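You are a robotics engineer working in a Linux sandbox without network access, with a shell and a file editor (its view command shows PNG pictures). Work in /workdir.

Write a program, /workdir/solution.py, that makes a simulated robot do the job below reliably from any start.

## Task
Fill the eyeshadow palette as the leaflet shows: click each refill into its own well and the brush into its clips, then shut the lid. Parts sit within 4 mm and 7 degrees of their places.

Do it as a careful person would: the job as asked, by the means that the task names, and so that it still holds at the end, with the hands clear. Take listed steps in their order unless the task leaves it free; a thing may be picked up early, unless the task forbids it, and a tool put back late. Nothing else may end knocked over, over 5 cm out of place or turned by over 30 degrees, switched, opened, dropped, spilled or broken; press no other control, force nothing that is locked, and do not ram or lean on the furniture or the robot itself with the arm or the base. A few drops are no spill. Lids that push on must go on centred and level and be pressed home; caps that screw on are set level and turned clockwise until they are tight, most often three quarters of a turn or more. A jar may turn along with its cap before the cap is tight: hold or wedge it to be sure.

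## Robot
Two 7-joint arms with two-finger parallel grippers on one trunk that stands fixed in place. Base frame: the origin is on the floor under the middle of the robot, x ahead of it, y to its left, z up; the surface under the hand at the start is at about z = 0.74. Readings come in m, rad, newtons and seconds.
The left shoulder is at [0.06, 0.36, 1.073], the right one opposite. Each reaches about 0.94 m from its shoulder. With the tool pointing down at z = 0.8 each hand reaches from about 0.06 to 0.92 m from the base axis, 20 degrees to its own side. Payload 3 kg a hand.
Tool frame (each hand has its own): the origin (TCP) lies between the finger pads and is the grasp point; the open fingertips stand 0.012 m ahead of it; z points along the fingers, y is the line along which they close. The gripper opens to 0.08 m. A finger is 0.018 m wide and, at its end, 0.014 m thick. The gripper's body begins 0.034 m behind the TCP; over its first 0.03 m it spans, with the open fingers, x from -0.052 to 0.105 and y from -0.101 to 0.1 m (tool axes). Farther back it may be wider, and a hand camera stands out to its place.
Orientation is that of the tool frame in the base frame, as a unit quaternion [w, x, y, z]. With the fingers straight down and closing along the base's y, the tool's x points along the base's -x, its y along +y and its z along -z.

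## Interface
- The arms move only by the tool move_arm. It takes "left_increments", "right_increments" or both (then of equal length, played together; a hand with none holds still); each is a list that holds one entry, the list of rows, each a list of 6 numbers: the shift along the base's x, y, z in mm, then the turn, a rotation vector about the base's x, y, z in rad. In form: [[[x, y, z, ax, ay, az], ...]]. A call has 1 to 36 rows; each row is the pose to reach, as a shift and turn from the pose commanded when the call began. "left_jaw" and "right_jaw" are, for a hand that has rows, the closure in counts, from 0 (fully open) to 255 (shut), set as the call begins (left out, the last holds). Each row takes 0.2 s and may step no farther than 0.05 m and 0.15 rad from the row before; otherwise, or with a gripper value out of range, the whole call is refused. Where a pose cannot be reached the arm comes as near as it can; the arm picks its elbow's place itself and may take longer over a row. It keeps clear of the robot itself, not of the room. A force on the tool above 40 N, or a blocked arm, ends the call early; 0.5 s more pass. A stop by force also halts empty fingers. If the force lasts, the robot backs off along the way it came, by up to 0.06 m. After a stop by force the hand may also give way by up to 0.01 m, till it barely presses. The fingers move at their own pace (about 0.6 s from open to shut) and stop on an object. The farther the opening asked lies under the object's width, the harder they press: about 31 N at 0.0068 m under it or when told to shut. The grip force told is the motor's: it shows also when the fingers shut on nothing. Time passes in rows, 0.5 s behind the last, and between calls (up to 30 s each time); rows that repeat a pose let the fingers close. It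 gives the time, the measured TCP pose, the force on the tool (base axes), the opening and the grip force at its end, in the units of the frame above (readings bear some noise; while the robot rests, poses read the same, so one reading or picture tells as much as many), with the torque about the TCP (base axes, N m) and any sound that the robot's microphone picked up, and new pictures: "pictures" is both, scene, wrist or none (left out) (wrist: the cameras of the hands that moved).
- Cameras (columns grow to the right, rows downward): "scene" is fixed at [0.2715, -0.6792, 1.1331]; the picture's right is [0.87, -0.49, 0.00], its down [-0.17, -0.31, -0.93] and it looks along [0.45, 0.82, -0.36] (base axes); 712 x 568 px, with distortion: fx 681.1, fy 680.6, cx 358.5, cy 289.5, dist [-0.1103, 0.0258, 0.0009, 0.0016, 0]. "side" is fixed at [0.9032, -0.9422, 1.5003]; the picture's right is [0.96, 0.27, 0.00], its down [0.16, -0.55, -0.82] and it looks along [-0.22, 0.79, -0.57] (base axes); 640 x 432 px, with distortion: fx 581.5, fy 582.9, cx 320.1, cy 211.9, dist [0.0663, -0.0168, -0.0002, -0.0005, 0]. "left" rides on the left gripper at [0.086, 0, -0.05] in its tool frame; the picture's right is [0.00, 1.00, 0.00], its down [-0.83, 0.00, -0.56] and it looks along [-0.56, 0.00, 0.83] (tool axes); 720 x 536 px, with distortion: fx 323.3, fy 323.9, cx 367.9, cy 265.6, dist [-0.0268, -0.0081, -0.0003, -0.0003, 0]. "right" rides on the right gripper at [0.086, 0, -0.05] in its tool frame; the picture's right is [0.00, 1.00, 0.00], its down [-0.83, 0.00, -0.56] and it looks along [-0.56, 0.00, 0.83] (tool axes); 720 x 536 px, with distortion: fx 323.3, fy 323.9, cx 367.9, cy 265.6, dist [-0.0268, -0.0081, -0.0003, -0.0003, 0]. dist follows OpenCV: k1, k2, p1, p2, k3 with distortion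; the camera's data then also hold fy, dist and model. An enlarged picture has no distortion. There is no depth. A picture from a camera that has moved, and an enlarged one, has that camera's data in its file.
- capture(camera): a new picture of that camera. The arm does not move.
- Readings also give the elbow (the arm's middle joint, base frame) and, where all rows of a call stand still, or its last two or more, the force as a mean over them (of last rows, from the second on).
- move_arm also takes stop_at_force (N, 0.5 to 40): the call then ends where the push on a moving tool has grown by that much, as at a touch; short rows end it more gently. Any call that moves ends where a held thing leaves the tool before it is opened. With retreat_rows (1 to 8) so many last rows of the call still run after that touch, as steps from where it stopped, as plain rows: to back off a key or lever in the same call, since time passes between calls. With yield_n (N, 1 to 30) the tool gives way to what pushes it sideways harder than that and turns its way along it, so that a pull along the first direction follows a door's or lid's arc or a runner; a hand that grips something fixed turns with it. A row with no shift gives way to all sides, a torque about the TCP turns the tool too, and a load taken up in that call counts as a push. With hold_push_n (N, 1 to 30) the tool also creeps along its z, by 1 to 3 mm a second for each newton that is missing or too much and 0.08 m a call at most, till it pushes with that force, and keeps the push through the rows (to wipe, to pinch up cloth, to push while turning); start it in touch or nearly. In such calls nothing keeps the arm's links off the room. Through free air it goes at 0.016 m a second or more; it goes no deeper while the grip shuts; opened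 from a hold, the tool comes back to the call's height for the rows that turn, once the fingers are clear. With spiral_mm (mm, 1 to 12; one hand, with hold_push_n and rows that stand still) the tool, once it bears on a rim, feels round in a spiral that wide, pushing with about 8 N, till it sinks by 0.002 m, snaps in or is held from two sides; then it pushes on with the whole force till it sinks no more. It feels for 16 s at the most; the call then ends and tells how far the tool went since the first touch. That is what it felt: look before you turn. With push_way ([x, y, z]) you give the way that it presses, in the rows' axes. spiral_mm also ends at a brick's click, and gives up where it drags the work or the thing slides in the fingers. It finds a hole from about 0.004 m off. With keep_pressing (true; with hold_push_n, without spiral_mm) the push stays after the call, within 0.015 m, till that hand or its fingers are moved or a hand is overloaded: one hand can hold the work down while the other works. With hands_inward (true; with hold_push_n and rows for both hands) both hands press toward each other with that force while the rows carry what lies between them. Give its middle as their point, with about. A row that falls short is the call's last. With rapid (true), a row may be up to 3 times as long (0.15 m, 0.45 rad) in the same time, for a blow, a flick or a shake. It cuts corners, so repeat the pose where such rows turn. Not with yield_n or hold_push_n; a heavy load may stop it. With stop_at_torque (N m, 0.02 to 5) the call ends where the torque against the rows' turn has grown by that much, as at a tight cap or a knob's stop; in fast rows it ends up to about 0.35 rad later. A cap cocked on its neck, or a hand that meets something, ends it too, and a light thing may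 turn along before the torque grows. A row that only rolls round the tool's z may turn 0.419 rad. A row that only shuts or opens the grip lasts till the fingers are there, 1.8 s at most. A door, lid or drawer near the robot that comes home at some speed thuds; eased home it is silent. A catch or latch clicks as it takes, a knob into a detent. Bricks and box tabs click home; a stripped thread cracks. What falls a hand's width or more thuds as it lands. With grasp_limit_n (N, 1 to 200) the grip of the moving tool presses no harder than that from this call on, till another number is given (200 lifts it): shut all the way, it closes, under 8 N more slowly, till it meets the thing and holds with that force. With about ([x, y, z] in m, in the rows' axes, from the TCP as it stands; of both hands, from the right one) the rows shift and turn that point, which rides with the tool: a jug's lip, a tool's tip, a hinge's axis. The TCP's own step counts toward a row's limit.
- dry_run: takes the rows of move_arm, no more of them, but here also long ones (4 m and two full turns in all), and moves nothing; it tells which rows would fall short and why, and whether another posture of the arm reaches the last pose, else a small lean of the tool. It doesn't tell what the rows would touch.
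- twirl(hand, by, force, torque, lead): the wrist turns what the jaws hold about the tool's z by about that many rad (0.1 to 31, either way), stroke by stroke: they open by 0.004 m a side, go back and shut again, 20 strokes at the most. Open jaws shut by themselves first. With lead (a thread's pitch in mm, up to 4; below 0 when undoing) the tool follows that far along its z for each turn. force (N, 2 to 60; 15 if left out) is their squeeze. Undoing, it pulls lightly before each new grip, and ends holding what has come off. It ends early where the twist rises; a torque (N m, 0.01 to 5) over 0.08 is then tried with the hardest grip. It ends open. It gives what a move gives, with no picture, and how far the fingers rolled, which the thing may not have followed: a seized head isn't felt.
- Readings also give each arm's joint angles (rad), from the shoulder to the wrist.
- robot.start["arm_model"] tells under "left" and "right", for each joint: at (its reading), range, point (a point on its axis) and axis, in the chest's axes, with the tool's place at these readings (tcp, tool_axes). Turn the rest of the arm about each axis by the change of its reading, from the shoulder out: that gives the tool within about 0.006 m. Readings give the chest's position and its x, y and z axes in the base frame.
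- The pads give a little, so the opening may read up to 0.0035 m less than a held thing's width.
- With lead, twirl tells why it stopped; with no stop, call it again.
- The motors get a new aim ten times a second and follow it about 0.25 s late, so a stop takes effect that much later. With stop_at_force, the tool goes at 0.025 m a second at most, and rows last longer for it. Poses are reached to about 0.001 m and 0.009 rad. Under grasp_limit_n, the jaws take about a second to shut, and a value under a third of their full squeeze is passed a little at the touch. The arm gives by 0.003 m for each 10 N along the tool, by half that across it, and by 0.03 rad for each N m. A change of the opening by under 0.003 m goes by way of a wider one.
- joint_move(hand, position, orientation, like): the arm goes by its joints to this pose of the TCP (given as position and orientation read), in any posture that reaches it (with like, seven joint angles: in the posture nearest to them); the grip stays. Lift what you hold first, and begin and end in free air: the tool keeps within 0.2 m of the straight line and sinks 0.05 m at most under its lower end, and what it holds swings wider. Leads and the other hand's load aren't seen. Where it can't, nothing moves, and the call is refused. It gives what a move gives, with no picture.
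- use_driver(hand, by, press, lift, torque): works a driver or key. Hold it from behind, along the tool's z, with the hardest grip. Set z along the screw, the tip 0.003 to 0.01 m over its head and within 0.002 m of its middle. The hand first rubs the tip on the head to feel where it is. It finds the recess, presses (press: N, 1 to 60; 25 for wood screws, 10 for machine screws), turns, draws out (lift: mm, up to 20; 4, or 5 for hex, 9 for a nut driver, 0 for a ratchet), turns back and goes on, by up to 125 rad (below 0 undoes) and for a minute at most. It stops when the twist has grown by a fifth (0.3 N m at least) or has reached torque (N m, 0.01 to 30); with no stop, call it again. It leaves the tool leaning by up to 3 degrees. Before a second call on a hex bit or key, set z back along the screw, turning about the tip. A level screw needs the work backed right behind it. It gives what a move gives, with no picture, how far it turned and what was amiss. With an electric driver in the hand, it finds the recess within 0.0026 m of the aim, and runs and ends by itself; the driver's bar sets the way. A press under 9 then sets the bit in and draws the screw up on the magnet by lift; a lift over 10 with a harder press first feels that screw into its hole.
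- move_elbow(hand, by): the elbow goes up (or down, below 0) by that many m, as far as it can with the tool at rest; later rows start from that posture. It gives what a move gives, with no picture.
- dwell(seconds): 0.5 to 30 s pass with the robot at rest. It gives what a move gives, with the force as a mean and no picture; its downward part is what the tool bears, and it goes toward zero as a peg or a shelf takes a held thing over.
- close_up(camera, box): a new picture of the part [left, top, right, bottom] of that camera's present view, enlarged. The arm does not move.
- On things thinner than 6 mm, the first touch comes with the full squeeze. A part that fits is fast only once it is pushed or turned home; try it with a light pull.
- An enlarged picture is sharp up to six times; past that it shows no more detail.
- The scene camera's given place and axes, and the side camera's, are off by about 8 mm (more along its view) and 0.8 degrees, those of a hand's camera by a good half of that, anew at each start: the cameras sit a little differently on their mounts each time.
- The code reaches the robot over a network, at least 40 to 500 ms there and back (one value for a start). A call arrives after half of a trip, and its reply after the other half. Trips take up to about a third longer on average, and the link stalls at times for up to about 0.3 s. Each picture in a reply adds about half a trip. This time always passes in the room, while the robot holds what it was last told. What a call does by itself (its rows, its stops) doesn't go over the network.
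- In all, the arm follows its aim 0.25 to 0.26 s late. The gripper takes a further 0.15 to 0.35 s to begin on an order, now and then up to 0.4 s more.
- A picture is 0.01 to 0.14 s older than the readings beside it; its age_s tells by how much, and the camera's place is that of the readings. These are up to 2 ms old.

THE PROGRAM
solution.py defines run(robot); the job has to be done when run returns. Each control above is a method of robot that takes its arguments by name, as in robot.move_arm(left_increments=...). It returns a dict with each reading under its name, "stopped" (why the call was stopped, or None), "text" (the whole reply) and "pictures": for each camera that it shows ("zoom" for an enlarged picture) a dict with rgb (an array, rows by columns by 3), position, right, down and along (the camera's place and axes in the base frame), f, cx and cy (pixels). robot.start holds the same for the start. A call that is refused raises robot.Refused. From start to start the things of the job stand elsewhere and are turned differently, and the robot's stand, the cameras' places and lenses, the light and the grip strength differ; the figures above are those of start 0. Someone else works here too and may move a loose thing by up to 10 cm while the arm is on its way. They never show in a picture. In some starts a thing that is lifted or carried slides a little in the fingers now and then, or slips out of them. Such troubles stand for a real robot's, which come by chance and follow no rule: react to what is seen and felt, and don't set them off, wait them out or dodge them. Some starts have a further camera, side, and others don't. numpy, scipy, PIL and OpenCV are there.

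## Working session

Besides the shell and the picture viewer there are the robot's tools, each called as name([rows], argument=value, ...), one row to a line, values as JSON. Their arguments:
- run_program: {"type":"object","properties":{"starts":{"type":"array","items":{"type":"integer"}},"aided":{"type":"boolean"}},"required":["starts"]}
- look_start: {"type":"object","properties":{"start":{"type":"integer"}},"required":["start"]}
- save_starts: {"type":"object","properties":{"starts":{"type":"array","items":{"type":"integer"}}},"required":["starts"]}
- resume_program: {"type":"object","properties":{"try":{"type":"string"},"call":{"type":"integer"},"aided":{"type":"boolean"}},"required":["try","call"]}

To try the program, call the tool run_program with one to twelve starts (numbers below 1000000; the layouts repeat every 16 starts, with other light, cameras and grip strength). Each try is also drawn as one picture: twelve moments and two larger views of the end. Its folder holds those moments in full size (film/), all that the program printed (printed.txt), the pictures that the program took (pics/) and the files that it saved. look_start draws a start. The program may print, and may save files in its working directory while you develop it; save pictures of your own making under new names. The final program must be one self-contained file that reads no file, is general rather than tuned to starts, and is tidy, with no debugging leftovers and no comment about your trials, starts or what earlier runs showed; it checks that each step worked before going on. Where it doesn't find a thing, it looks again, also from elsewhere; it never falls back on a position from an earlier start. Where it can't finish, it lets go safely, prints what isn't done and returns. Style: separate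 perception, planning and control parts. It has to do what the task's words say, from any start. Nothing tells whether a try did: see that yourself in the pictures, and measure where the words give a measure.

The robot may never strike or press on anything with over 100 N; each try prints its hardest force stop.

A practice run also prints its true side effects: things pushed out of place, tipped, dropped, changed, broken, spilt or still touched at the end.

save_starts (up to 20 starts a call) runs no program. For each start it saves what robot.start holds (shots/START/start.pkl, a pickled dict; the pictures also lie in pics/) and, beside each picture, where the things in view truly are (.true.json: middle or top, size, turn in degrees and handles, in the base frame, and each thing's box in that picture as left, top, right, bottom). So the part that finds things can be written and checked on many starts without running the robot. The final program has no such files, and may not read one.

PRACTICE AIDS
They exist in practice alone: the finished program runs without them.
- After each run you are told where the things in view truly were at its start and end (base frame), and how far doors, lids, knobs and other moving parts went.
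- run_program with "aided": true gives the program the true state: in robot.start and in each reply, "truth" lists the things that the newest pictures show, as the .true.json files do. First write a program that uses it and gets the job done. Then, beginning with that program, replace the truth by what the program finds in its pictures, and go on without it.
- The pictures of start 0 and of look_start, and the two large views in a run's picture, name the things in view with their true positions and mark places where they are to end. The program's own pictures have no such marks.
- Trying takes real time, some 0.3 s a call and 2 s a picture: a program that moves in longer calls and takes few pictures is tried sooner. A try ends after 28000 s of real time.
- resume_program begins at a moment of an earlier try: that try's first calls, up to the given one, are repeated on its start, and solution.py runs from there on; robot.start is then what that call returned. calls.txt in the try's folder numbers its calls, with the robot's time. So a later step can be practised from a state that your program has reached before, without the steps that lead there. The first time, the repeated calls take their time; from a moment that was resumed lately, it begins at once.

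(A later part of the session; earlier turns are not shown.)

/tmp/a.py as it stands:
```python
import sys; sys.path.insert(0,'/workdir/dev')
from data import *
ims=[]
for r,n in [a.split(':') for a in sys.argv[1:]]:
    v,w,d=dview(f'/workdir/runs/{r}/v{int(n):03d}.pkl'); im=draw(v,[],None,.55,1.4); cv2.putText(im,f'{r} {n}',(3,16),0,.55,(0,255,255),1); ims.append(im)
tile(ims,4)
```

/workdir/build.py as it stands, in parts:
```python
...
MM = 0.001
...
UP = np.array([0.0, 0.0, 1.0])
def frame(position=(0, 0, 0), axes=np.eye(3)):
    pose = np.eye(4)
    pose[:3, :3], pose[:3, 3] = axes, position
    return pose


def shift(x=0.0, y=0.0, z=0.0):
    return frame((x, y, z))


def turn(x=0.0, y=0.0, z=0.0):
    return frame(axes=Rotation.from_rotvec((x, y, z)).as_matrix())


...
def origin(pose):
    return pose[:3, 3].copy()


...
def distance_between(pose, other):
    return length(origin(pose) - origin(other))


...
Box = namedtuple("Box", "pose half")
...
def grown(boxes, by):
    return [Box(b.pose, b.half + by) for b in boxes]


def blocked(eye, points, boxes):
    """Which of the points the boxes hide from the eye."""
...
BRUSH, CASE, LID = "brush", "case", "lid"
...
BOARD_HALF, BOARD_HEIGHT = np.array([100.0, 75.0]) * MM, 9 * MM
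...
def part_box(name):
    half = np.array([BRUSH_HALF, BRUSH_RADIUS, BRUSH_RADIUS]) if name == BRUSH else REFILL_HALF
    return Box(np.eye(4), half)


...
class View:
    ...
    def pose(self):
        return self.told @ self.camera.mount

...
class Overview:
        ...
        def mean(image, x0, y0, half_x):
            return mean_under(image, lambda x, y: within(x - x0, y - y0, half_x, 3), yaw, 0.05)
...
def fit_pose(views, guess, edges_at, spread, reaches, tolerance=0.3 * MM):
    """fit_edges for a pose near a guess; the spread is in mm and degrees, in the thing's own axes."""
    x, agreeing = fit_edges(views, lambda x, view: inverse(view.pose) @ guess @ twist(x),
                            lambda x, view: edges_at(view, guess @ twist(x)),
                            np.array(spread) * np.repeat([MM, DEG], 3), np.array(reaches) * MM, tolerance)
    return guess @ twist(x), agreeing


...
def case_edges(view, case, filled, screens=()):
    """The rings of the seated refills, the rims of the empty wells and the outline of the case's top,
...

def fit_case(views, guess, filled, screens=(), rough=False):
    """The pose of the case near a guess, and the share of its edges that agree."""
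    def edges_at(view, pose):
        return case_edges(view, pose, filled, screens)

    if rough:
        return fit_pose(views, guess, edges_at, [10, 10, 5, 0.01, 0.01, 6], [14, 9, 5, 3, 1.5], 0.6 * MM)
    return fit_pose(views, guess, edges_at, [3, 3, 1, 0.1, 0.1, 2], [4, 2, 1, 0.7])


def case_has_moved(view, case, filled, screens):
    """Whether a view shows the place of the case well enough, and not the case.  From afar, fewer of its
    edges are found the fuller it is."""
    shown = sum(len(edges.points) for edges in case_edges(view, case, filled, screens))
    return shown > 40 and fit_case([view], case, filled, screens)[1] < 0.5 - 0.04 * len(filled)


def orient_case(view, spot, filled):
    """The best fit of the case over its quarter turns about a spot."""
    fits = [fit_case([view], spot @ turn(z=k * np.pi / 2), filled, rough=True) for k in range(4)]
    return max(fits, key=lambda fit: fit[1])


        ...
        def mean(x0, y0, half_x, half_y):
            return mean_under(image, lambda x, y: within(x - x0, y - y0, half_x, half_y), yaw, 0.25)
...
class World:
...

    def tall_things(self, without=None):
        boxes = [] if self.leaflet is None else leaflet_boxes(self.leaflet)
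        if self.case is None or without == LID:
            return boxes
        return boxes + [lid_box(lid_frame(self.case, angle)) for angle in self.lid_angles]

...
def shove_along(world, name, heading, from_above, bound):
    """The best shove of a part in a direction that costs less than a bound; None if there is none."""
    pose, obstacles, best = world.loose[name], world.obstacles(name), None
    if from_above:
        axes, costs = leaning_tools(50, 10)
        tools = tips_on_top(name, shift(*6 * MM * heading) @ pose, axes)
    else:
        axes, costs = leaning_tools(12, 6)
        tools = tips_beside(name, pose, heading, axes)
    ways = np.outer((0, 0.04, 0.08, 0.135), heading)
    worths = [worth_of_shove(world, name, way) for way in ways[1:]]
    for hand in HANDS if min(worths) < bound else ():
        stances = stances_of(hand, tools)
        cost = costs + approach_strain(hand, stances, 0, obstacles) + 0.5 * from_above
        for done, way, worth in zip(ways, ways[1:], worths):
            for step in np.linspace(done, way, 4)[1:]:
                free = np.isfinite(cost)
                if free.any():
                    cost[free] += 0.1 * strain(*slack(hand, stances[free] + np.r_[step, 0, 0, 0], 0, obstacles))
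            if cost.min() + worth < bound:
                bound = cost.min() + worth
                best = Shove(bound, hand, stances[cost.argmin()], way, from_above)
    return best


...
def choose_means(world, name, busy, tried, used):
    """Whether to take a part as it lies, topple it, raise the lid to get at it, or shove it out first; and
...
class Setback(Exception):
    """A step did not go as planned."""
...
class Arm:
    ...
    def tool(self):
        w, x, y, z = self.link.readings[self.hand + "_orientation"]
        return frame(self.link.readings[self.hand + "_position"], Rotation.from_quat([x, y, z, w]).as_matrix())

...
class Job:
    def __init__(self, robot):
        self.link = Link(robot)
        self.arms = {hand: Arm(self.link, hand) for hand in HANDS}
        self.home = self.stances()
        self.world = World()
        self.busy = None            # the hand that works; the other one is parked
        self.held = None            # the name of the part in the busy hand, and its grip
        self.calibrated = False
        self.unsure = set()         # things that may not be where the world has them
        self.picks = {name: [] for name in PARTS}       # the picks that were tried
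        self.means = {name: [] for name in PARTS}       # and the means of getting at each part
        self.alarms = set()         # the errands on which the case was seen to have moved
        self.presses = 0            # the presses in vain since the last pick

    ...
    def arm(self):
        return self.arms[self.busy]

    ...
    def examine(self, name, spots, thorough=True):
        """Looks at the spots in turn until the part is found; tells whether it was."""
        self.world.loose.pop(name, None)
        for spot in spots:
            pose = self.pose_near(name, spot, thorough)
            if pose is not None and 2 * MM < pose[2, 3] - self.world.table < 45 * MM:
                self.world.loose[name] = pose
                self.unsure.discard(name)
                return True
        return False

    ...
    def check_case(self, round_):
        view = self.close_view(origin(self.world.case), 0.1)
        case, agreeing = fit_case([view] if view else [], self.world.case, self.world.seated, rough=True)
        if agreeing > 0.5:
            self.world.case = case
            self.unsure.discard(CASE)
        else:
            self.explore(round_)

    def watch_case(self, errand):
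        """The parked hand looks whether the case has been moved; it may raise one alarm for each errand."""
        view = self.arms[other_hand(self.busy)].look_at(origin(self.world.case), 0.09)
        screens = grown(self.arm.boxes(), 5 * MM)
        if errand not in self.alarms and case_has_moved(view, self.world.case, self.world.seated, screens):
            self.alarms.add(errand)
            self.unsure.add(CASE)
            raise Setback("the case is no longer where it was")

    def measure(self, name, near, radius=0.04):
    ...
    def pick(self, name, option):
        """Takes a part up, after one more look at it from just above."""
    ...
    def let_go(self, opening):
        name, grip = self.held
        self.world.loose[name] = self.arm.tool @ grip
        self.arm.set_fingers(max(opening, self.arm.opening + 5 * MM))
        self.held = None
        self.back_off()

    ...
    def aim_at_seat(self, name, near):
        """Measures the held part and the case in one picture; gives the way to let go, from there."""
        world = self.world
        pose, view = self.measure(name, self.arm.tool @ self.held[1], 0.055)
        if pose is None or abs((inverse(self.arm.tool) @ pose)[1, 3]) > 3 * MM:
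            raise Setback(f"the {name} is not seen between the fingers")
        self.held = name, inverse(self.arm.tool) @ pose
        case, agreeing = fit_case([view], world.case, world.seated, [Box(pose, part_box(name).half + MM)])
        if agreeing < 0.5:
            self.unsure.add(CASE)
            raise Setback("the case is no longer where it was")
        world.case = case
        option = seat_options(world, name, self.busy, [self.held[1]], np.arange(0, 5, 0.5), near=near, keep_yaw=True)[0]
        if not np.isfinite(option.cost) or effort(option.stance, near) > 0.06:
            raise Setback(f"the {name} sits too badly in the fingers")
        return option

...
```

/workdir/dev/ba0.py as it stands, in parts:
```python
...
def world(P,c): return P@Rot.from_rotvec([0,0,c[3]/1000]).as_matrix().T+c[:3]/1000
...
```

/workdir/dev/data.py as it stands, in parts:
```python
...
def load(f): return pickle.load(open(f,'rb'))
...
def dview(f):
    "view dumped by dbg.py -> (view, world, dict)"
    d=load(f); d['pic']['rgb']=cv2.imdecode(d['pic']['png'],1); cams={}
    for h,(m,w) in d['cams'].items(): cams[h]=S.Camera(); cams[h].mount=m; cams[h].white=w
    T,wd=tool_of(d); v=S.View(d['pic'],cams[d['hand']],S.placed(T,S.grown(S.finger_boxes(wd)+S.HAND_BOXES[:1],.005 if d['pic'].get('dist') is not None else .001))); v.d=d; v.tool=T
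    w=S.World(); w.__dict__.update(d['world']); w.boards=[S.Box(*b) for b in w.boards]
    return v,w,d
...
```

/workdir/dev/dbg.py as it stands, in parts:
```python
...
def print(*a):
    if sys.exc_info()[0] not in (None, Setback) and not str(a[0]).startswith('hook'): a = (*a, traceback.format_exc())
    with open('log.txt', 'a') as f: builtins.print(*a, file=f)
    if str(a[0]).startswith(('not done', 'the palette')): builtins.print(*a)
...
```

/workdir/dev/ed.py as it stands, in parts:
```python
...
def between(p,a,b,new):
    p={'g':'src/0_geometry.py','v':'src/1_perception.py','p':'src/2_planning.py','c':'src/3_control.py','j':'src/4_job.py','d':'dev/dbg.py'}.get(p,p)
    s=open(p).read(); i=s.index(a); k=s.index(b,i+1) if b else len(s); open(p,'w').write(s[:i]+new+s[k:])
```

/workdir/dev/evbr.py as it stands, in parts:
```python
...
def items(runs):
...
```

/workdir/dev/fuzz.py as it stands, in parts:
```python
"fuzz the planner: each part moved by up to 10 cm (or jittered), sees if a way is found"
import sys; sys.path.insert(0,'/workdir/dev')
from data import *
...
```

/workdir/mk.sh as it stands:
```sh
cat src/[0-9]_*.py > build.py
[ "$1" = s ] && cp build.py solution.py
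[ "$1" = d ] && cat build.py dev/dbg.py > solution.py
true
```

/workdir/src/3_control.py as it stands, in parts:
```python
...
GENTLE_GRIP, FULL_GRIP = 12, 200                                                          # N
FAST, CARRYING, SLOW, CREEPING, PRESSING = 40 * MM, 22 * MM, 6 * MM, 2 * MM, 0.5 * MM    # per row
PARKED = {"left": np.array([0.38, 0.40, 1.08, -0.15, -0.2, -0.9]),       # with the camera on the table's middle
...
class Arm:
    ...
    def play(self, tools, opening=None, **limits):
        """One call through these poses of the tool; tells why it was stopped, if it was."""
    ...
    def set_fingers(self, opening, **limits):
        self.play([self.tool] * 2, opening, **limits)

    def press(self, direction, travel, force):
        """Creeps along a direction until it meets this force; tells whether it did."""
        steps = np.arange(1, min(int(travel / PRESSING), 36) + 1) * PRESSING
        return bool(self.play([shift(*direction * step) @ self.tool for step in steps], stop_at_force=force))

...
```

View /tmp/m.png

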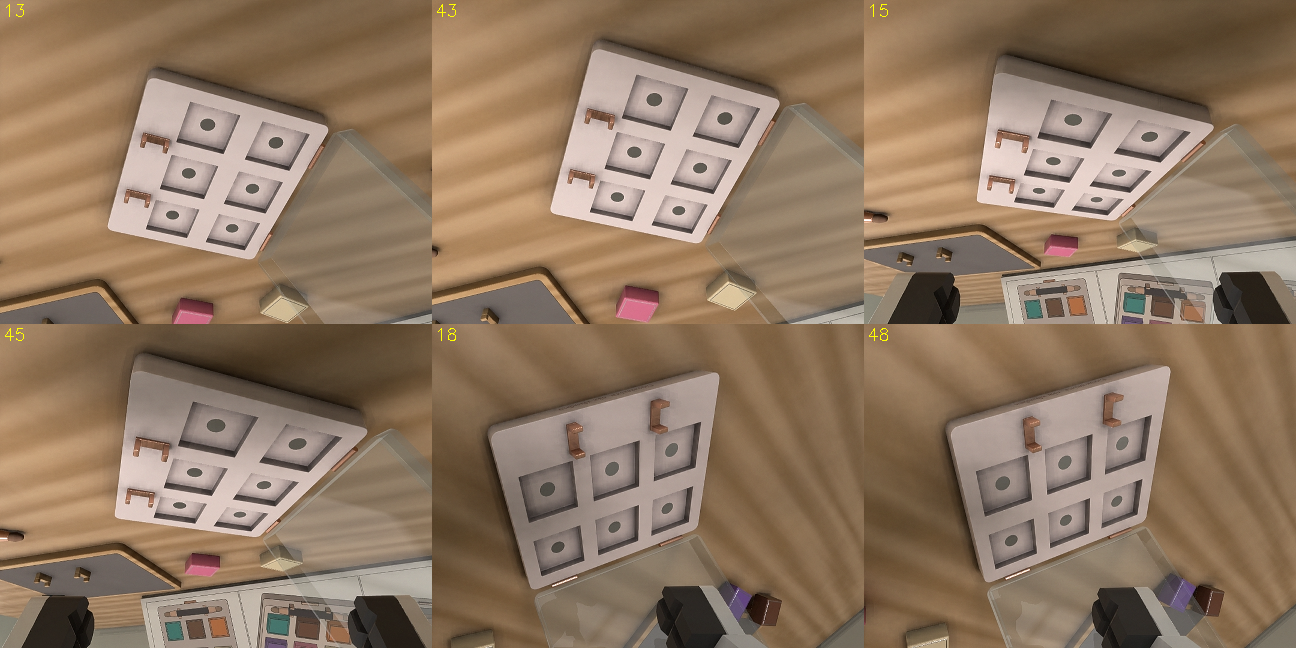

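```bash
cd /workdir; cat > /tmp/e.py <<'E'
import sys; sys.path.insert(0,'/workdir/dev'); from ed import *
between('v',"def fit_case(views","def case_has_moved",'''def fit_case(view, guess, filled, screens=(), rough=False):
    """The pose of the case near a guess, and the share of its edges that agree."""
    def edges_at(_, pose):
        return case_edges(view, pose, filled, screens)

    if rough:
        return fit_pose([view], guess, edges_at, [10, 10, 5, 0.01, 0.01, 6], [14, 9, 5, 3, 1.5], 0.6 * MM)
    return fit_pose([view], guess, edges_at, [3, 3, 1, 0.1, 0.1, 2], [4, 2, 1, 0.7])


def search_case(view, guess, filled, screens=(), rough=False):
    """fit_case, and from around the guess as well unless that fits well: a case that is off along one
    of its axes still has half of its edges in place."""
    best = first = fit_case(view, guess, filled, screens, rough)
    for x, y in np.array([(0, 0), (13, 0), (-13, 0), (0, 13), (0, -13)]) * MM:
        if best[1] > 0.8:
            break
        fit = fit_case(view, guess @ shift(x, y), filled, screens, rough=True)
        if not rough:
            fit = fit_case(view, frame((*fit[0][:2, 3], guess[2, 3]), fit[0][:3, :3]), filled, screens)
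        if fit[1] > max(best[1], first[1] + 0.1):
            best = fit
    return best


''')
sub('v',"fit_case([view], case, filled, screens)[1] < 0.5","fit_case(view, case, filled, screens)[1] < 0.5")
sub('v',"fit_case([view], spot @ turn(z=k * np.pi / 2), filled, rough=True)","search_case(view, spot @ turn(z=k * np.pi / 2), filled, rough=True)")
sub('j',"""        case, agreeing = fit_case([view] if view else [], self.world.case, self.world.seated, rough=True)
""","""        case, agreeing = search_case(view, self.world.case, self.world.seated, rough=True) if view else (None, 0)
""")
sub('j',"case, agreeing = fit_case([view], world.case,","case, agreeing = search_case(view, world.case,")
sub('d',"fit_case([view], case","fit_case(view, case")
E
python3 /tmp/e.py; sh mk.sh; grep -n "fit_case" src/*.py dev/*.py | grep -v "^dev/solution" | cut -c1-160; cat > /tmp/c3.py <<'E'
import sys,glob,time; sys.path.insert(0,'/workdir/dev')
from data import *
rng=np.random.default_rng(int(sys.argv[1])); rows=[]
for d in sorted(glob.glob('/workdir/runs/02[56]*'))[int(sys.argv[1])::2]:
    ns=[int(l.split()[1]) for l in open(d+'/log.txt') if l.startswith('  aim')]
    for n in ns[::2]:
        v,w,D=dview(f'{d}/v{n:03d}.pkl'); name,grip=D['held']
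        scr=[S.Box(v.tool@grip,S.part_box(name).half+.002)]
        t0=time.time(); c0,a0=S.fit_case(v,w.case,w.seated,scr); c1,a1=S.search_case(v,w.case,w.seated,scr); t=time.time()-t0
        e=np.zeros(2); e[rng.integers(2)]=rng.choice([-1,1])*rng.uniform(.005,.022); e+=rng.normal(size=2)*.002
        g=c0@S.shift(*e)@S.turn(z=rng.normal()*.02)
        c2,a2=S.fit_case(v,g,w.seated,scr); c3,a3=S.search_case(v,g,w.seated,scr)
        D_=lambda c:S.distance_between(c,c0)*1000
        rows.append((a0,a1,D_(c1),a2,D_(c2),a3,D_(c3),t,len(w.seated)))
r=np.array(rows); print(len(r),'true agreeing pct',np.percentile(r[:,0],[0,5,25,50]).round(2),'changed',(r[:,2]>.5).sum(),r[r[:,2]>.5].round(2),'time',r[:,7].mean().round(2))
for lab,a,e in (('old',r[:,3],r[:,4]),('new',r[:,5],r[:,6])):
    print(lab,'ok',((a>=.5)&(e<1.5)).sum(),'wrong accepted',((a>=.5)&(e>=1.5)).sum(),'rejected',(a<.5).sum(), np.c_[a,e,r[:,0]][(a>=.5)&(e>=1.5)].round(2).tolist())
E
(OMP_NUM_THREADS=1 timeout 560 python3 /tmp/c3.py 0 & OMP_NUM_THREADS=1 timeout 560 python3 /tmp/c3.py 1; wait)
```

```text
src/1_perception.py:520:def fit_case(view, guess, filled, screens=(), rough=False):
src/1_perception.py:531:    """fit_case, and from around the guess as well unless that fits well: a case that is off along one
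src/1_perception.py:533:    best = first = fit_case(view, guess, filled, screens, rough)
src/1_perception.py:537:        fit = fit_case(view, guess @ shift(x, y), filled, screens, rough=True)
src/1_perception.py:539:            fit = fit_case(view, frame((*fit[0][:2, 3], guess[2, 3]), fit[0][:3, :3]), filled, screens)
src/1_perception.py:549:    return shown > 40 and fit_case(view, case, filled, screens)[1] < 0.5 - 0.04 * len(filled)
dev/dbg.py:63:    print('  watch', DBG['n'], sum(len(e.points) for e in case_edges(view, case, filled, screens)), round(fit_case(view, case, filled, screens)[1]
dev/evcase.py:1:"fit_case in the aim views"
dev/evcase.py:11:        T=tcase(d['truth']); c,ag=S.fit_case([v],T@S.level(.001,-.0015,0,.005),w.seated,[S.Box(pose,S.part_box(name).half+.002)])
77 true agreeing pct [0.75 0.82 0.88 0.91] changed 0 [] time 0.13
old ok 8 wrong accepted 3 rejected 66 [[0.55, 3.24, 0.95], [0.72, 2.36, 0.82], [0.54, 4.56, 0.89]]
new ok 75 wrong accepted 2 rejected 0 [[0.91, 44.03, 0.98], [0.91, 44.01, 1.0]]
82 true agreeing pct [0.78 0.82 0.88 0.93] changed 0 [] time 0.14
old ok 7 wrong accepted 8 rejected 67 [[0.75, 1.63, 0.84], [0.52, 8.4, 0.9], [0.6, 9.53, 0.98], [0.51, 10.9, 0.89], [0.54, 13.63, 0.94], [0.54, 27.62, 0.9], [0.51, 8.88, 0.95], [0.51, 8.65, 0.96]]
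new ok 81 wrong accepted 1 rejected 0 [[0.75, 1.63, 0.84]]
```

```bash
cd /workdir; cat > /tmp/e.py <<'E'
import sys; sys.path.insert(0,'/workdir/dev'); from ed import *
between('v',"def search_case(","def case_has_moved",'''def search_case(view, guess, filled):
    """The best rough fit from a guess and from around it, since a case that is off along one of its
    axes still has half of its edges in place."""
    best = guess, 0.0
    for x, y in np.array([(0, 0), (13, 0), (-13, 0), (0, 13), (0, -13)]) * MM:
        if best[1] < 0.8:
            best = max(best, fit_case(view, guess @ shift(x, y), filled, rough=True), key=lambda fit: fit[1])
    return best


''')
sub('v',"np.pi / 2), filled, rough=True) for k","np.pi / 2), filled) for k")
sub('j',"self.world.seated, rough=True) if view","self.world.seated) if view")
sub('j',"""        case, agreeing = search_case(view, world.case, world.seated, [Box(pose, part_box(name).half + MM)])
        if agreeing < 0.5:
            self.unsure.add(CASE)
            raise Setback("the case is no longer where it was")
""","""        case, agreeing = fit_case(view, world.case, world.seated, [Box(pose, part_box(name).half + MM)])
        if agreeing < (0.5 if name in self.alarms else 0.66):
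            self.raise_alarm(name)
""")
sub('j',"""            self.alarms.add(errand)
            self.unsure.add(CASE)
            raise Setback("the case is no longer where it was")
""","""            self.raise_alarm(errand)

    def raise_alarm(self, errand):
        self.alarms.add(errand)
        self.unsure.add(CASE)
        raise Setback("the case is no longer where it was")
""")
sub('j',"self.alarms = set()         # the errands on which the case was seen to have moved","self.alarms = set()         # the errands on which the case has seemed to have moved")
E
python3 /tmp/e.py; sh mk.sh; cat > /tmp/c4.py <<'E'
import sys,glob,time; sys.path.insert(0,'/workdir/dev')
from data import *
rng=np.random.default_rng(int(sys.argv[1])); aims=[];chk=[];neg=[]
for d in sorted(glob.glob('/workdir/runs/02[0356]*'))[int(sys.argv[1])::2]:
    L=open(d+'/log.txt').read().split('\n')
    for n in [int(l.split()[1]) for l in L if l.startswith('  aim')]:
        v,w,D=dview(f'{d}/v{n:03d}.pkl'); name,grip=D['held']
        aims.append(S.fit_case(v,w.case,w.seated,[S.Box(v.tool@grip,S.part_box(name).half+.002)])[1])
    for n in [int(l.split()[1]) for l in L if l.startswith(' case')]:
        v,w,D=dview(f'{d}/v{n:03d}.pkl'); c,a=S.search_case(v,w.case,w.seated); chk.append(a)
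        for k in range(4):
            an=rng.uniform(0,6.28); r=rng.uniform(.008,.06); c2,a2=S.search_case(v,c@S.shift(r*np.cos(an),r*np.sin(an)),w.seated)
            if S.distance_between(c,c2)>.003: neg.append(a2)
print(len(aims),np.sort(aims)[:8].round(2)); print(len(chk),np.sort(chk)[:8].round(2)); print(len(neg),np.sort(neg)[-8:].round(2))
E
(OMP_NUM_THREADS=1 timeout 560 python3 /tmp/c4.py 0 & OMP_NUM_THREADS=1 timeout 560 python3 /tmp/c4.py 1; wait)
```

```text
354 [0.73 0.75 0.75 0.75 0.76 0.76 0.77 0.77]
17 [0.85 0.86 0.89 0.89 0.9  0.9  0.91 0.91]
42 [0.2  0.22 0.22 0.22 0.23 0.24 0.3  0.33]
352 [0.7  0.72 0.74 0.76 0.77 0.77 0.78 0.78]
18 [0.74 0.84 0.88 0.88 0.88 0.89 0.91 0.92]
38 [0.21 0.22 0.24 0.26 0.26 0.27 0.28 0.3 ]
```

```bash
cd /workdir; cat > /tmp/e.py <<'E'
import sys; sys.path.insert(0,'/workdir/dev'); from ed import *
sub('p',"""    def tall_things(self, without=None):""","""    def on_board(self, pose):
        return blocked(origin(pose), (origin(pose) - UP)[None], grown(self.boards, -2 * MM))[0]

    def settled(self, name, pose):
        \"\"\"A measured pose of a part, raised if it is sunk into the table or a board.\"\"\"
        lowest = self.table + self.on_board(shift(z=0.02) @ pose) * BOARD_HEIGHT + part_box(name).half[2] - MM
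        return shift(z=max(lowest - pose[2, 3], 0)) @ pose

    def tall_things(self, without=None):""")
sub('p',"""        return blocked(origin(pose), (origin(pose) - UP)[None], grown(self.boards, -2 * MM))[0]
""","""        \"\"\"Whether the middle of a part is over a board.\"\"\"
        return blocked(origin(pose) + UP, (origin(pose) - UP)[None], grown(self.boards, -3 * MM))[0]
""")
sub('p',"self.on_board(shift(z=0.02) @ pose)","self.on_board(pose)")
sub('j',"""                self.world.loose[name] = pose
                self.unsure.discard(name)
                return True""","""                self.world.loose[name] = self.world.settled(name, pose)
                self.unsure.discard(name)
                return True""")
sub('p',"""    ways = np.outer((0, 0.04, 0.08, 0.135), heading)
""","""    ways = np.outer((0, 0.04) if world.on_board(pose) else (0, 0.04, 0.08, 0.135), heading)   # a board may slide along
""")
sub('p',"+ 0.5 * from_above\n","+ from_above * (0.5 + world.on_board(pose))\n")
E
python3 /tmp/e.py; sh mk.sh; OMP_NUM_THREADS=1 python3 /tmp/t9.py 31 24 23; cat > /tmp/s1.py <<'E'
import sys; sys.path.insert(0,'/workdir/dev')
from data import *
import glob
f=sorted(glob.glob('/workdir/runs/026_start71/v28*.pkl'))[0]; v,w,d=dview(f); w.seated=list(S.WELLS); w.loose={'brush':w.loose['brush']}
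p=w.loose['brush']; print(w.table,S.origin(p),w.on_board(p),S.origin(w.settled('brush',p)))
w.loose['brush']=w.settled('brush',p); m,pl=S.choose_means(w,'brush','left',[],[]); print(m,pl.pick.cost if m=='take' else pl)
E
OMP_NUM_THREADS=1 python3 /tmp/s1.py; python3 /tmp/a.py 026_start70:224 026_start70:227 026_start70:229 026_start70:232; sed -n 222,236p runs/026_start70/calls.txt
```

```text
31  pur:l(p16 c0.8)h0.90 pin:r(p-8 c0.6)P8 cre:l(p-0 c0.2)h0.85>z1.0 r(p-0 c0.4) tea:l(p-0 c0.3) bro:l(p-0 c0.4)h0.90 ora:SHOVE(l c1.1 [0.006 0.04 ] lean[-10.   0.] topTrue 1s)l(p-0 c0.4)h0.90 bru:r(p-0 c0.7) 4
24  pur:l(p-0 c0.2) pin:r(p8 c0.7) cre:l(p-0 c0.4) tea:l(p-16 c1.3)h0.85 bro:r(p40 c1.6)h0.90 ora:l(p-0 c0.4) bru:l(p-0 c0.9) 9
23  pur:l(p16 c1.1) pin:r(p-0 c0.4)P8 cre:LID l(p-0 c0.2)>z1.0 r(p-0 c0.4) tea:r(p-0 c0.2) bro:l(p-0 c0.4)h0.85 ora:l(p-0 c0.4)h0.90 bru:l(p-0 c0.8) 6
0.7391442052268907 [ 0.575 -0.21   0.75 ] True [ 0.575 -0.21   0.752]
take 0.8253783921783604
222 415.8 s move_arm
223 418.8 s move_arm
224 418.9 s close_up
225 420.6 s move_arm
226 422.8 s move_arm
227 422.9 s close_up
228 424.3 s move_arm
229 424.4 s close_up
230 425.8 s move_arm
231 428.4 s move_arm
232 428.4 s close_up
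233 430.2 s move_arm
234 431.8 s move_arm
235 433.6 s move_arm
236 436.2 s move_arm
```

View /tmp/m.png

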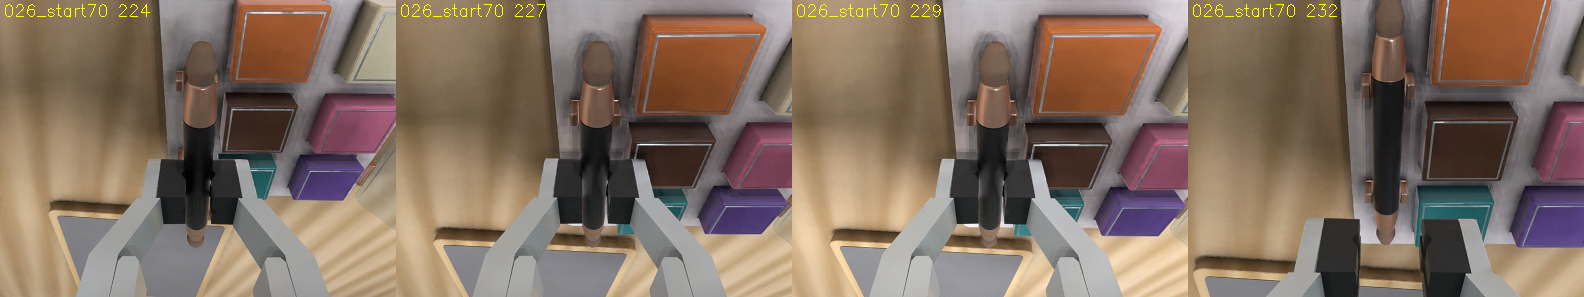

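```bash
cd /workdir; cat > solution.py <<'E'
def run(robot):
    s = robot.start
    print({k: v for k, v in s.items() if k.startswith("right_")})
    r = robot.move_arm(right_increments=[[[0] * 6] * 2], right_jaw=round(255 * (1 - 0.0154 / 0.08)))
    print(r["text"])
E
python3 - <<'E'
import pickle
for n in (224,227,229,232):
    d=pickle.load(open(f'/workdir/runs/026_start70/v{n}.pkl','rb'))['reading']; print(n,{k[6:]:v for k,v in d.items() if k.startswith('right_')}, d['text'][-300:] if n==229 else '')
E
```

```text
224 {'position': [0.6693, 0.0904, 0.7962], 'orientation': [-0.002, 0.784, -0.621, -0.002], 'force': [0.5, -0.3, -0.8], 'torque': [-0.01, 0.02, 0.0], 'grip_width': 0.0092, 'gripper_force': 44.4, 'joint angles': [0.813, 1.044, -0.267, 1.185, 0.291, 0.948, -1.299], 'elbow': [0.2911, -0.1458, 1.1631]} 
227 {'position': [0.6698, 0.0903, 0.7757], 'orientation': [-0.002, 0.781, -0.625, -0.007], 'force': [-0.2, 0.1, 0.2], 'torque': [-0.01, -0.01, 0.01], 'grip_width': 0.0092, 'gripper_force': 44.3, 'joint angles': [0.799, 1.087, -0.253, 1.159, 0.297, 0.93, -1.293], 'elbow': [0.2977, -0.1447, 1.1489]} 
229 {'position': [0.6697, 0.0904, 0.7757], 'orientation': [0.0, 0.781, -0.625, -0.002], 'force': [-0.4, -0.2, 1.8], 'torque': [-0.03, 0.01, 0.0], 'grip_width': 0.0092, 'gripper_force': 43.9, 'joint angles': [0.805, 1.087, -0.258, 1.159, 0.291, 0.93, -1.288], 'elbow': [0.2971, -0.1473, 1.1491]} force: 43.9
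right_joint angles: [0.805, 1.087, -0.258, 1.159, 0.291, 0.93, -1.288]
right_elbow: [0.2971, -0.1473, 1.1491]
right joints allow a turn about the tool's z of: [3.491, -2.618]
chest position: [-0.0001, -0.0002, 1.0731]
chest axes: [[1.0, 0.0, 0.0001], [0.0, 1.0, 0.0], [-0.0001, 0.0, 1.0]]
232 {'position': [0.6695, 0.0909, 0.8095], 'orientation': [0.0, 0.781, -0.625, -0.003], 'force': [0.1, 0.1, 0.4], 'torque': [-0.04, -0.01, -0.03], 'grip_width': 0.0175, 'gripper_force': 0.0, 'joint angles': [0.81, 1.021, -0.26, 1.187, 0.276, 0.969, -1.281], 'elbow': [0.288, -0.1504, 1.1692]} 
```

resume_program(try="026_start70", call=229, aided=true)

```text
start 70: the program ran to its end; ended at 426 s after 1 calls; force stops 0; side effects: pl brown is still touched; picture: runs/027_start70/film.png
truly, at the start (base frame, m): palette case middle [0.626, 0.08, 0.751], turned 103.0 degrees; cream eyeshadow refill middle [0.732, 0.277, 0.756], turned -36.0 degrees; pink eyeshadow refill middle [0.635, -0.244, 0.756], turned -96.0 degrees; purple eyeshadow refill middle [0.74, 0.039, 0.747], turned 178.0 degrees; orange eyeshadow refill middle [0.7, 0.212, 0.756], turned -34.0 degrees; brown eyeshadow refill middle [0.615, 0.259, 0.756], turned 100.0 degrees; teal eyeshadow refill middle [0.735, -0.114, 0.747], turned 89.0 degrees; eyeshadow brush middle [0.714, -0.044, 0.745], turned 9.0 degrees; refill board middle [0.672, 0.306, 0.744], turned -84.0 degrees; brush board middle [0.585, -0.198, 0.75], turned -72.0 degrees; palette lid middle [0.521, 0.056, 0.797], turned to 125.0 degrees (shut 0.0, open 125.0); palette leaflet middle [0.918, 0.063, 0.873], turned -90.0 degrees
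truly, at the end (base frame, m): palette case middle [0.626, 0.08, 0.751], turned 103.0 degrees; cream eyeshadow refill middle [0.603, 0.03, 0.756], turned -77.0 degrees; pink eyeshadow refill middle [0.594, 0.073, 0.756], turned -76.0 degrees; purple eyeshadow refill middle [0.584, 0.116, 0.756], turned -167.0 degrees; orange eyeshadow refill middle [0.65, 0.041, 0.756], turned -77.0 degrees; brown eyeshadow refill middle [0.641, 0.084, 0.756], turned 103.0 degrees; teal eyeshadow refill middle [0.631, 0.127, 0.756], turned 103.0 degrees; eyeshadow brush middle [0.669, 0.091, 0.761], turned -77.0 degrees; palette lid middle [0.521, 0.056, 0.797], turned to 125.0 degrees (shut 0.0, open 125.0); refill board middle [0.672, 0.306, 0.744], turned -84.0 degrees; palette leaflet middle [0.918, 0.063, 0.873], turned -90.0 degrees; brush board middle [0.585, -0.198, 0.75], turned -72.0 degrees
truly, parts that move: palette lid turns from 0 (shut) to 125 (open) degrees: 125 at the start, 125 to 125 on the way, 125 at the end
{'right_position': [0.6698, 0.0904, 0.7756], 'right_orientation': [0.0, 0.781, -0.624, -0.002], 'right_force': [0.2, 0.3, 3.0], 'right_torque': [-0.04, 0.04, -0.04], 'right_grip_width': 0.0093, 'right_gripper_force': 43.8, 'right_joint angles': [0.805, 1.087, -0.258, 1.159, 0.291, 0.93, -1.288], 'right_elbow': [0.2966, -0.1467, 1.1473]}
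t: 425.8
left_position: [0.3802, 0.4004, 1.0801]
left_orientation: [0.124, 0.434, 0.892, -0.024]
left_force: [0.5, 0.4, -0.1]
left_mean force: [0.03, -0.02, -0.15]
left_torque: [-0.04, 0.01, 0.0]
left_grip_width: 0.08
left_gripper_force: 0.1
left_joint angles: [0.072, -0.888, -0.274, 2.834, -0.044, 0.991, -1.009]
left_elbow: [-0.1371, 0.3972, 1.3331]
right_position: [0.669, 0.0911, 0.7754]
right_orientation: [0.001, 0.781, -0.624, -0.002]
right_force: [0.0, -2.0, 3.5]
right_mean force: [0.06, -1.05, 2.98]
right_torque: [-0.05, 0.07, -0.04]
right_grip_width: 0.0154
right_gripper_force: 0.2
right_joint angles: [0.806, 1.087, -0.258, 1.159, 0.29, 0.932, -1.286]
right_elbow: [0.2966, -0.1467, 1.1473]
right joints allow a turn about the tool's z of: [3.491, -2.618]
chest position: [-0.0001, -0.0002, 1.0731]
chest axes: [[1.0, 0.0, 0.0001], [0.0, 1.0, 0.0], [-0.0001, 0.0, 1.0]]
```

```bash
cd /workdir; cat > /tmp/f1.py <<'E'
import pickle,glob,numpy as np
R=[]
for d in sorted(glob.glob('/workdir/runs/02[0356]*')):
    L=open(d+'/log.txt').read().split('\n'); L=[l for l in L if not l.startswith('   twist')]
    for a,b in zip(L,L[1:]):
        if a.startswith('  aim') and not b.startswith('  aim') and not b.startswith('setback'):
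            n=int(a.split()[1]); D=pickle.load(open(f'{d}/v{n:03d}.pkl','rb')); h=D['hand']; r=D['reading']
            R.append((D['held'][0]=='brush',r[h+'_force'][2],r[h+'_position'][2]*1000-763-12,float(a.split()[-1]),D['world']['case'][2,3]*1000-754,d[-11:],n))
for b in (0,1):
    x=np.array([r[1:5] for r in R if r[0]==b]); print('brush' if b else 'refill',len(x)); print(np.percentile(x,[0,5,25,50,75,95,100],axis=0).round(1))
print([r for r in R if r[1]>1.7])
E
python3 /tmp/f1.py; grep -h "before press" runs/02[0356]*/log.txt | tr -d '[]' | awk '{print $3,$4,$5,$6}' | python3 -c "
import sys,numpy as np
x=np.loadtxt(sys.stdin); print(len(x)); print(np.percentile(np.abs(x),[50,90,97,100],axis=0).round(1)); print((x[:,2]>2.5).sum())"
```

```text
refill 214
[[-1.3 -6.4  5.3 -2.5]
 [-0.8 -5.3  5.3 -1.5]
 [-0.3 -2.5  5.3 -0.7]
 [-0.1  1.1  5.3  0.1]
 [ 0.4  1.8  5.8  0.4]
 [ 2.7  3.3  6.8  0.8]
 [ 8.8  5.   8.8  1.2]]
brush 35
[[-0.8 -1.6  4.5 -1.7]
 [-0.6  0.3  5.5 -1.5]
 [ 0.   0.5  6.  -0.8]
 [ 0.6  0.7  6.  -0.2]
 [ 1.8  1.2  6.   0.4]
 [ 3.2  2.1  6.5  0.9]
 [ 3.9  2.7  7.5  1.1]]
[(False, 3.2, 0.5, 6.3, np.float64(-1.5629483622608404), '020_start33', 90), (True, 3.0, 0.599999999999909, 6.0, np.float64(-1.4141322566374583), '020_start33', 213), (False, 1.9, 1.5, 5.8, np.float64(-0.8954707699869005), '020_start35', 93), (True, 2.6, 1.599999999999909, 7.5, np.float64(-0.5684124652564151), '020_start36', 251), (False, 1.9, 0.599999999999909, 5.8, np.float64(-0.6204673019190068), '020_start37', 116), (True, 1.9, 0.5, 6.0, np.float64(-0.9210728465483271), '020_start45', 277), (False, 2.0, 2.900000000000091, 6.3, np.float64(-1.409969763125332), '020_start46', 101), (False, 8.2, 0.10000000000002274, 6.8, np.float64(-2.547595321267522), '023_start49', 93), (False, 8.8, 0.599999999999909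, 5.3, np.float64(-2.3718538113199656), '023_start49', 116), (False, 2.6, 0.20000000000004547, 7.3, np.float64(-1.0137320976433557), '023_start49', 188), (True, 2.4, 0.39999999999997726, 6.5, np.float64(-0.1457471454396), '023_start49', 208), (False, 3.8, 0.900000000000091, 5.3, np.float64(-1.3303830041251103), '023_start56', 108), (False, 2.5, 2.599999999999909, 7.3, np.float64(-0.9470589426326796), '023_start56', 196), (True, 1.9, -1.6000000000000227, 5.5, np.float64(-1.6981908235994752), '023_start63', 249), (False, 4.2, 1.900000000000091, 6.3, np.float64(-1.5117414815879329), '025_start19', 117), (True, 3.3, 0.599999999999909, 5.5, np.float64(0.8213341381018608), '025_start19', 341), (False, 2.0, 0.599999999999909, 5.3, np.float64(-1.2264478769725429), '025_start60', 123), (False, 2.8, 1.6999999999999318, 5.8, np.float64(-1.07246459146495), '025_start62', 104), (False, 3.0, 0.900000000000091, 5.3, np.float64(-1.3590682970651642), '026_start65', 132), (False, 8.2, 0.8000000000000682, 6.8, np.float64(-1.4069016779420735), '026_start65', 187), (True, 2.9, 0.39999999999997726, 6.0, np.float64(-0.8219356040141292), '026_start68', 231), (True, 3.2, 0.39999999999997726, 6.0, np.float64(-1.1761804121621253), '026_start69', 214), (False, 4.9, 0.39999999999997726, 5.8, np.float64(-1.2456420086306252), '026_start70', 104), (True, 1.8, 0.6999999999999318, 6.0, np.float64(-1.3365829235990532), '026_start70', 229), (False, 5.6, 0.0, 5.8, np.float64(-2.2721701438208584), '026_start71', 119), (False, 6.0, 0.39999999999997726, 6.8, np.float64(-2.0244903825373513), '026_start71', 205), (True, 3.9, 0.2999999999999545, 6.5, np.float64(-1.7294612219681085), '026_start71', 316)]
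249
[[0.6 0.2 0.9 0.4]
 [1.4 0.6 1.4 0.8]
 [2.5 1.1 1.5 1.4]
 [4.9 2.7 1.9 2.8]]
0
```

```bash
cd /workdir; cat > /tmp/e.py <<'E'
import sys; sys.path.insert(0,'/workdir/dev'); from ed import *
sub('c',"""    def press(self, direction, travel, force):""","""    def unload(self):
        \"\"\"Rises just clear of whatever the fingers bear on.\"\"\"
        load = self.link.readings[self.hand + "_force"][2]
        if load > 1.3:
            self.play([shift(z=0.8 * MM + GIVE * load) @ self.tool] * 2)

    def press(self, direction, travel, force):""")
sub('c',"""FAST, CARRYING,""","""GIVE = 0.3 * MM                                                                           # per N
FAST, CARRYING,""")
sub('j',"""        self.world.loose[name] = self.arm.tool @ grip
        self.arm.set_fingers(max""","""        self.world.loose[name] = self.arm.tool @ grip
        self.arm.unload()
        self.arm.set_fingers(max""")
E
python3 /tmp/e.py; sh mk.sh d; sed -n 1,16p src/3_control.py
```

```text
# ======================================================================================
# Control.  Stances become rows of move_arm, and what comes back is checked.
# ======================================================================================

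GENTLE_GRIP, FULL_GRIP = 12, 200                                                          # N
GIVE = 0.3 * MM                                                                           # per N
FAST, CARRYING, SLOW, CREEPING, PRESSING = 40 * MM, 22 * MM, 6 * MM, 2 * MM, 0.5 * MM    # per row
PARKED = {"left": np.array([0.38, 0.40, 1.08, -0.15, -0.2, -0.9]),       # with the camera on the table's middle
          "right": np.array([0.38, -0.40, 1.08, 0.15, -0.2, 0.9])}
PARKED_JOINTS = [-0.2, -0.78, 0.0, 2.81, 0.0, 1.0, -0.9]


class Setback(Exception):
    """A step did not go as planned."""
```

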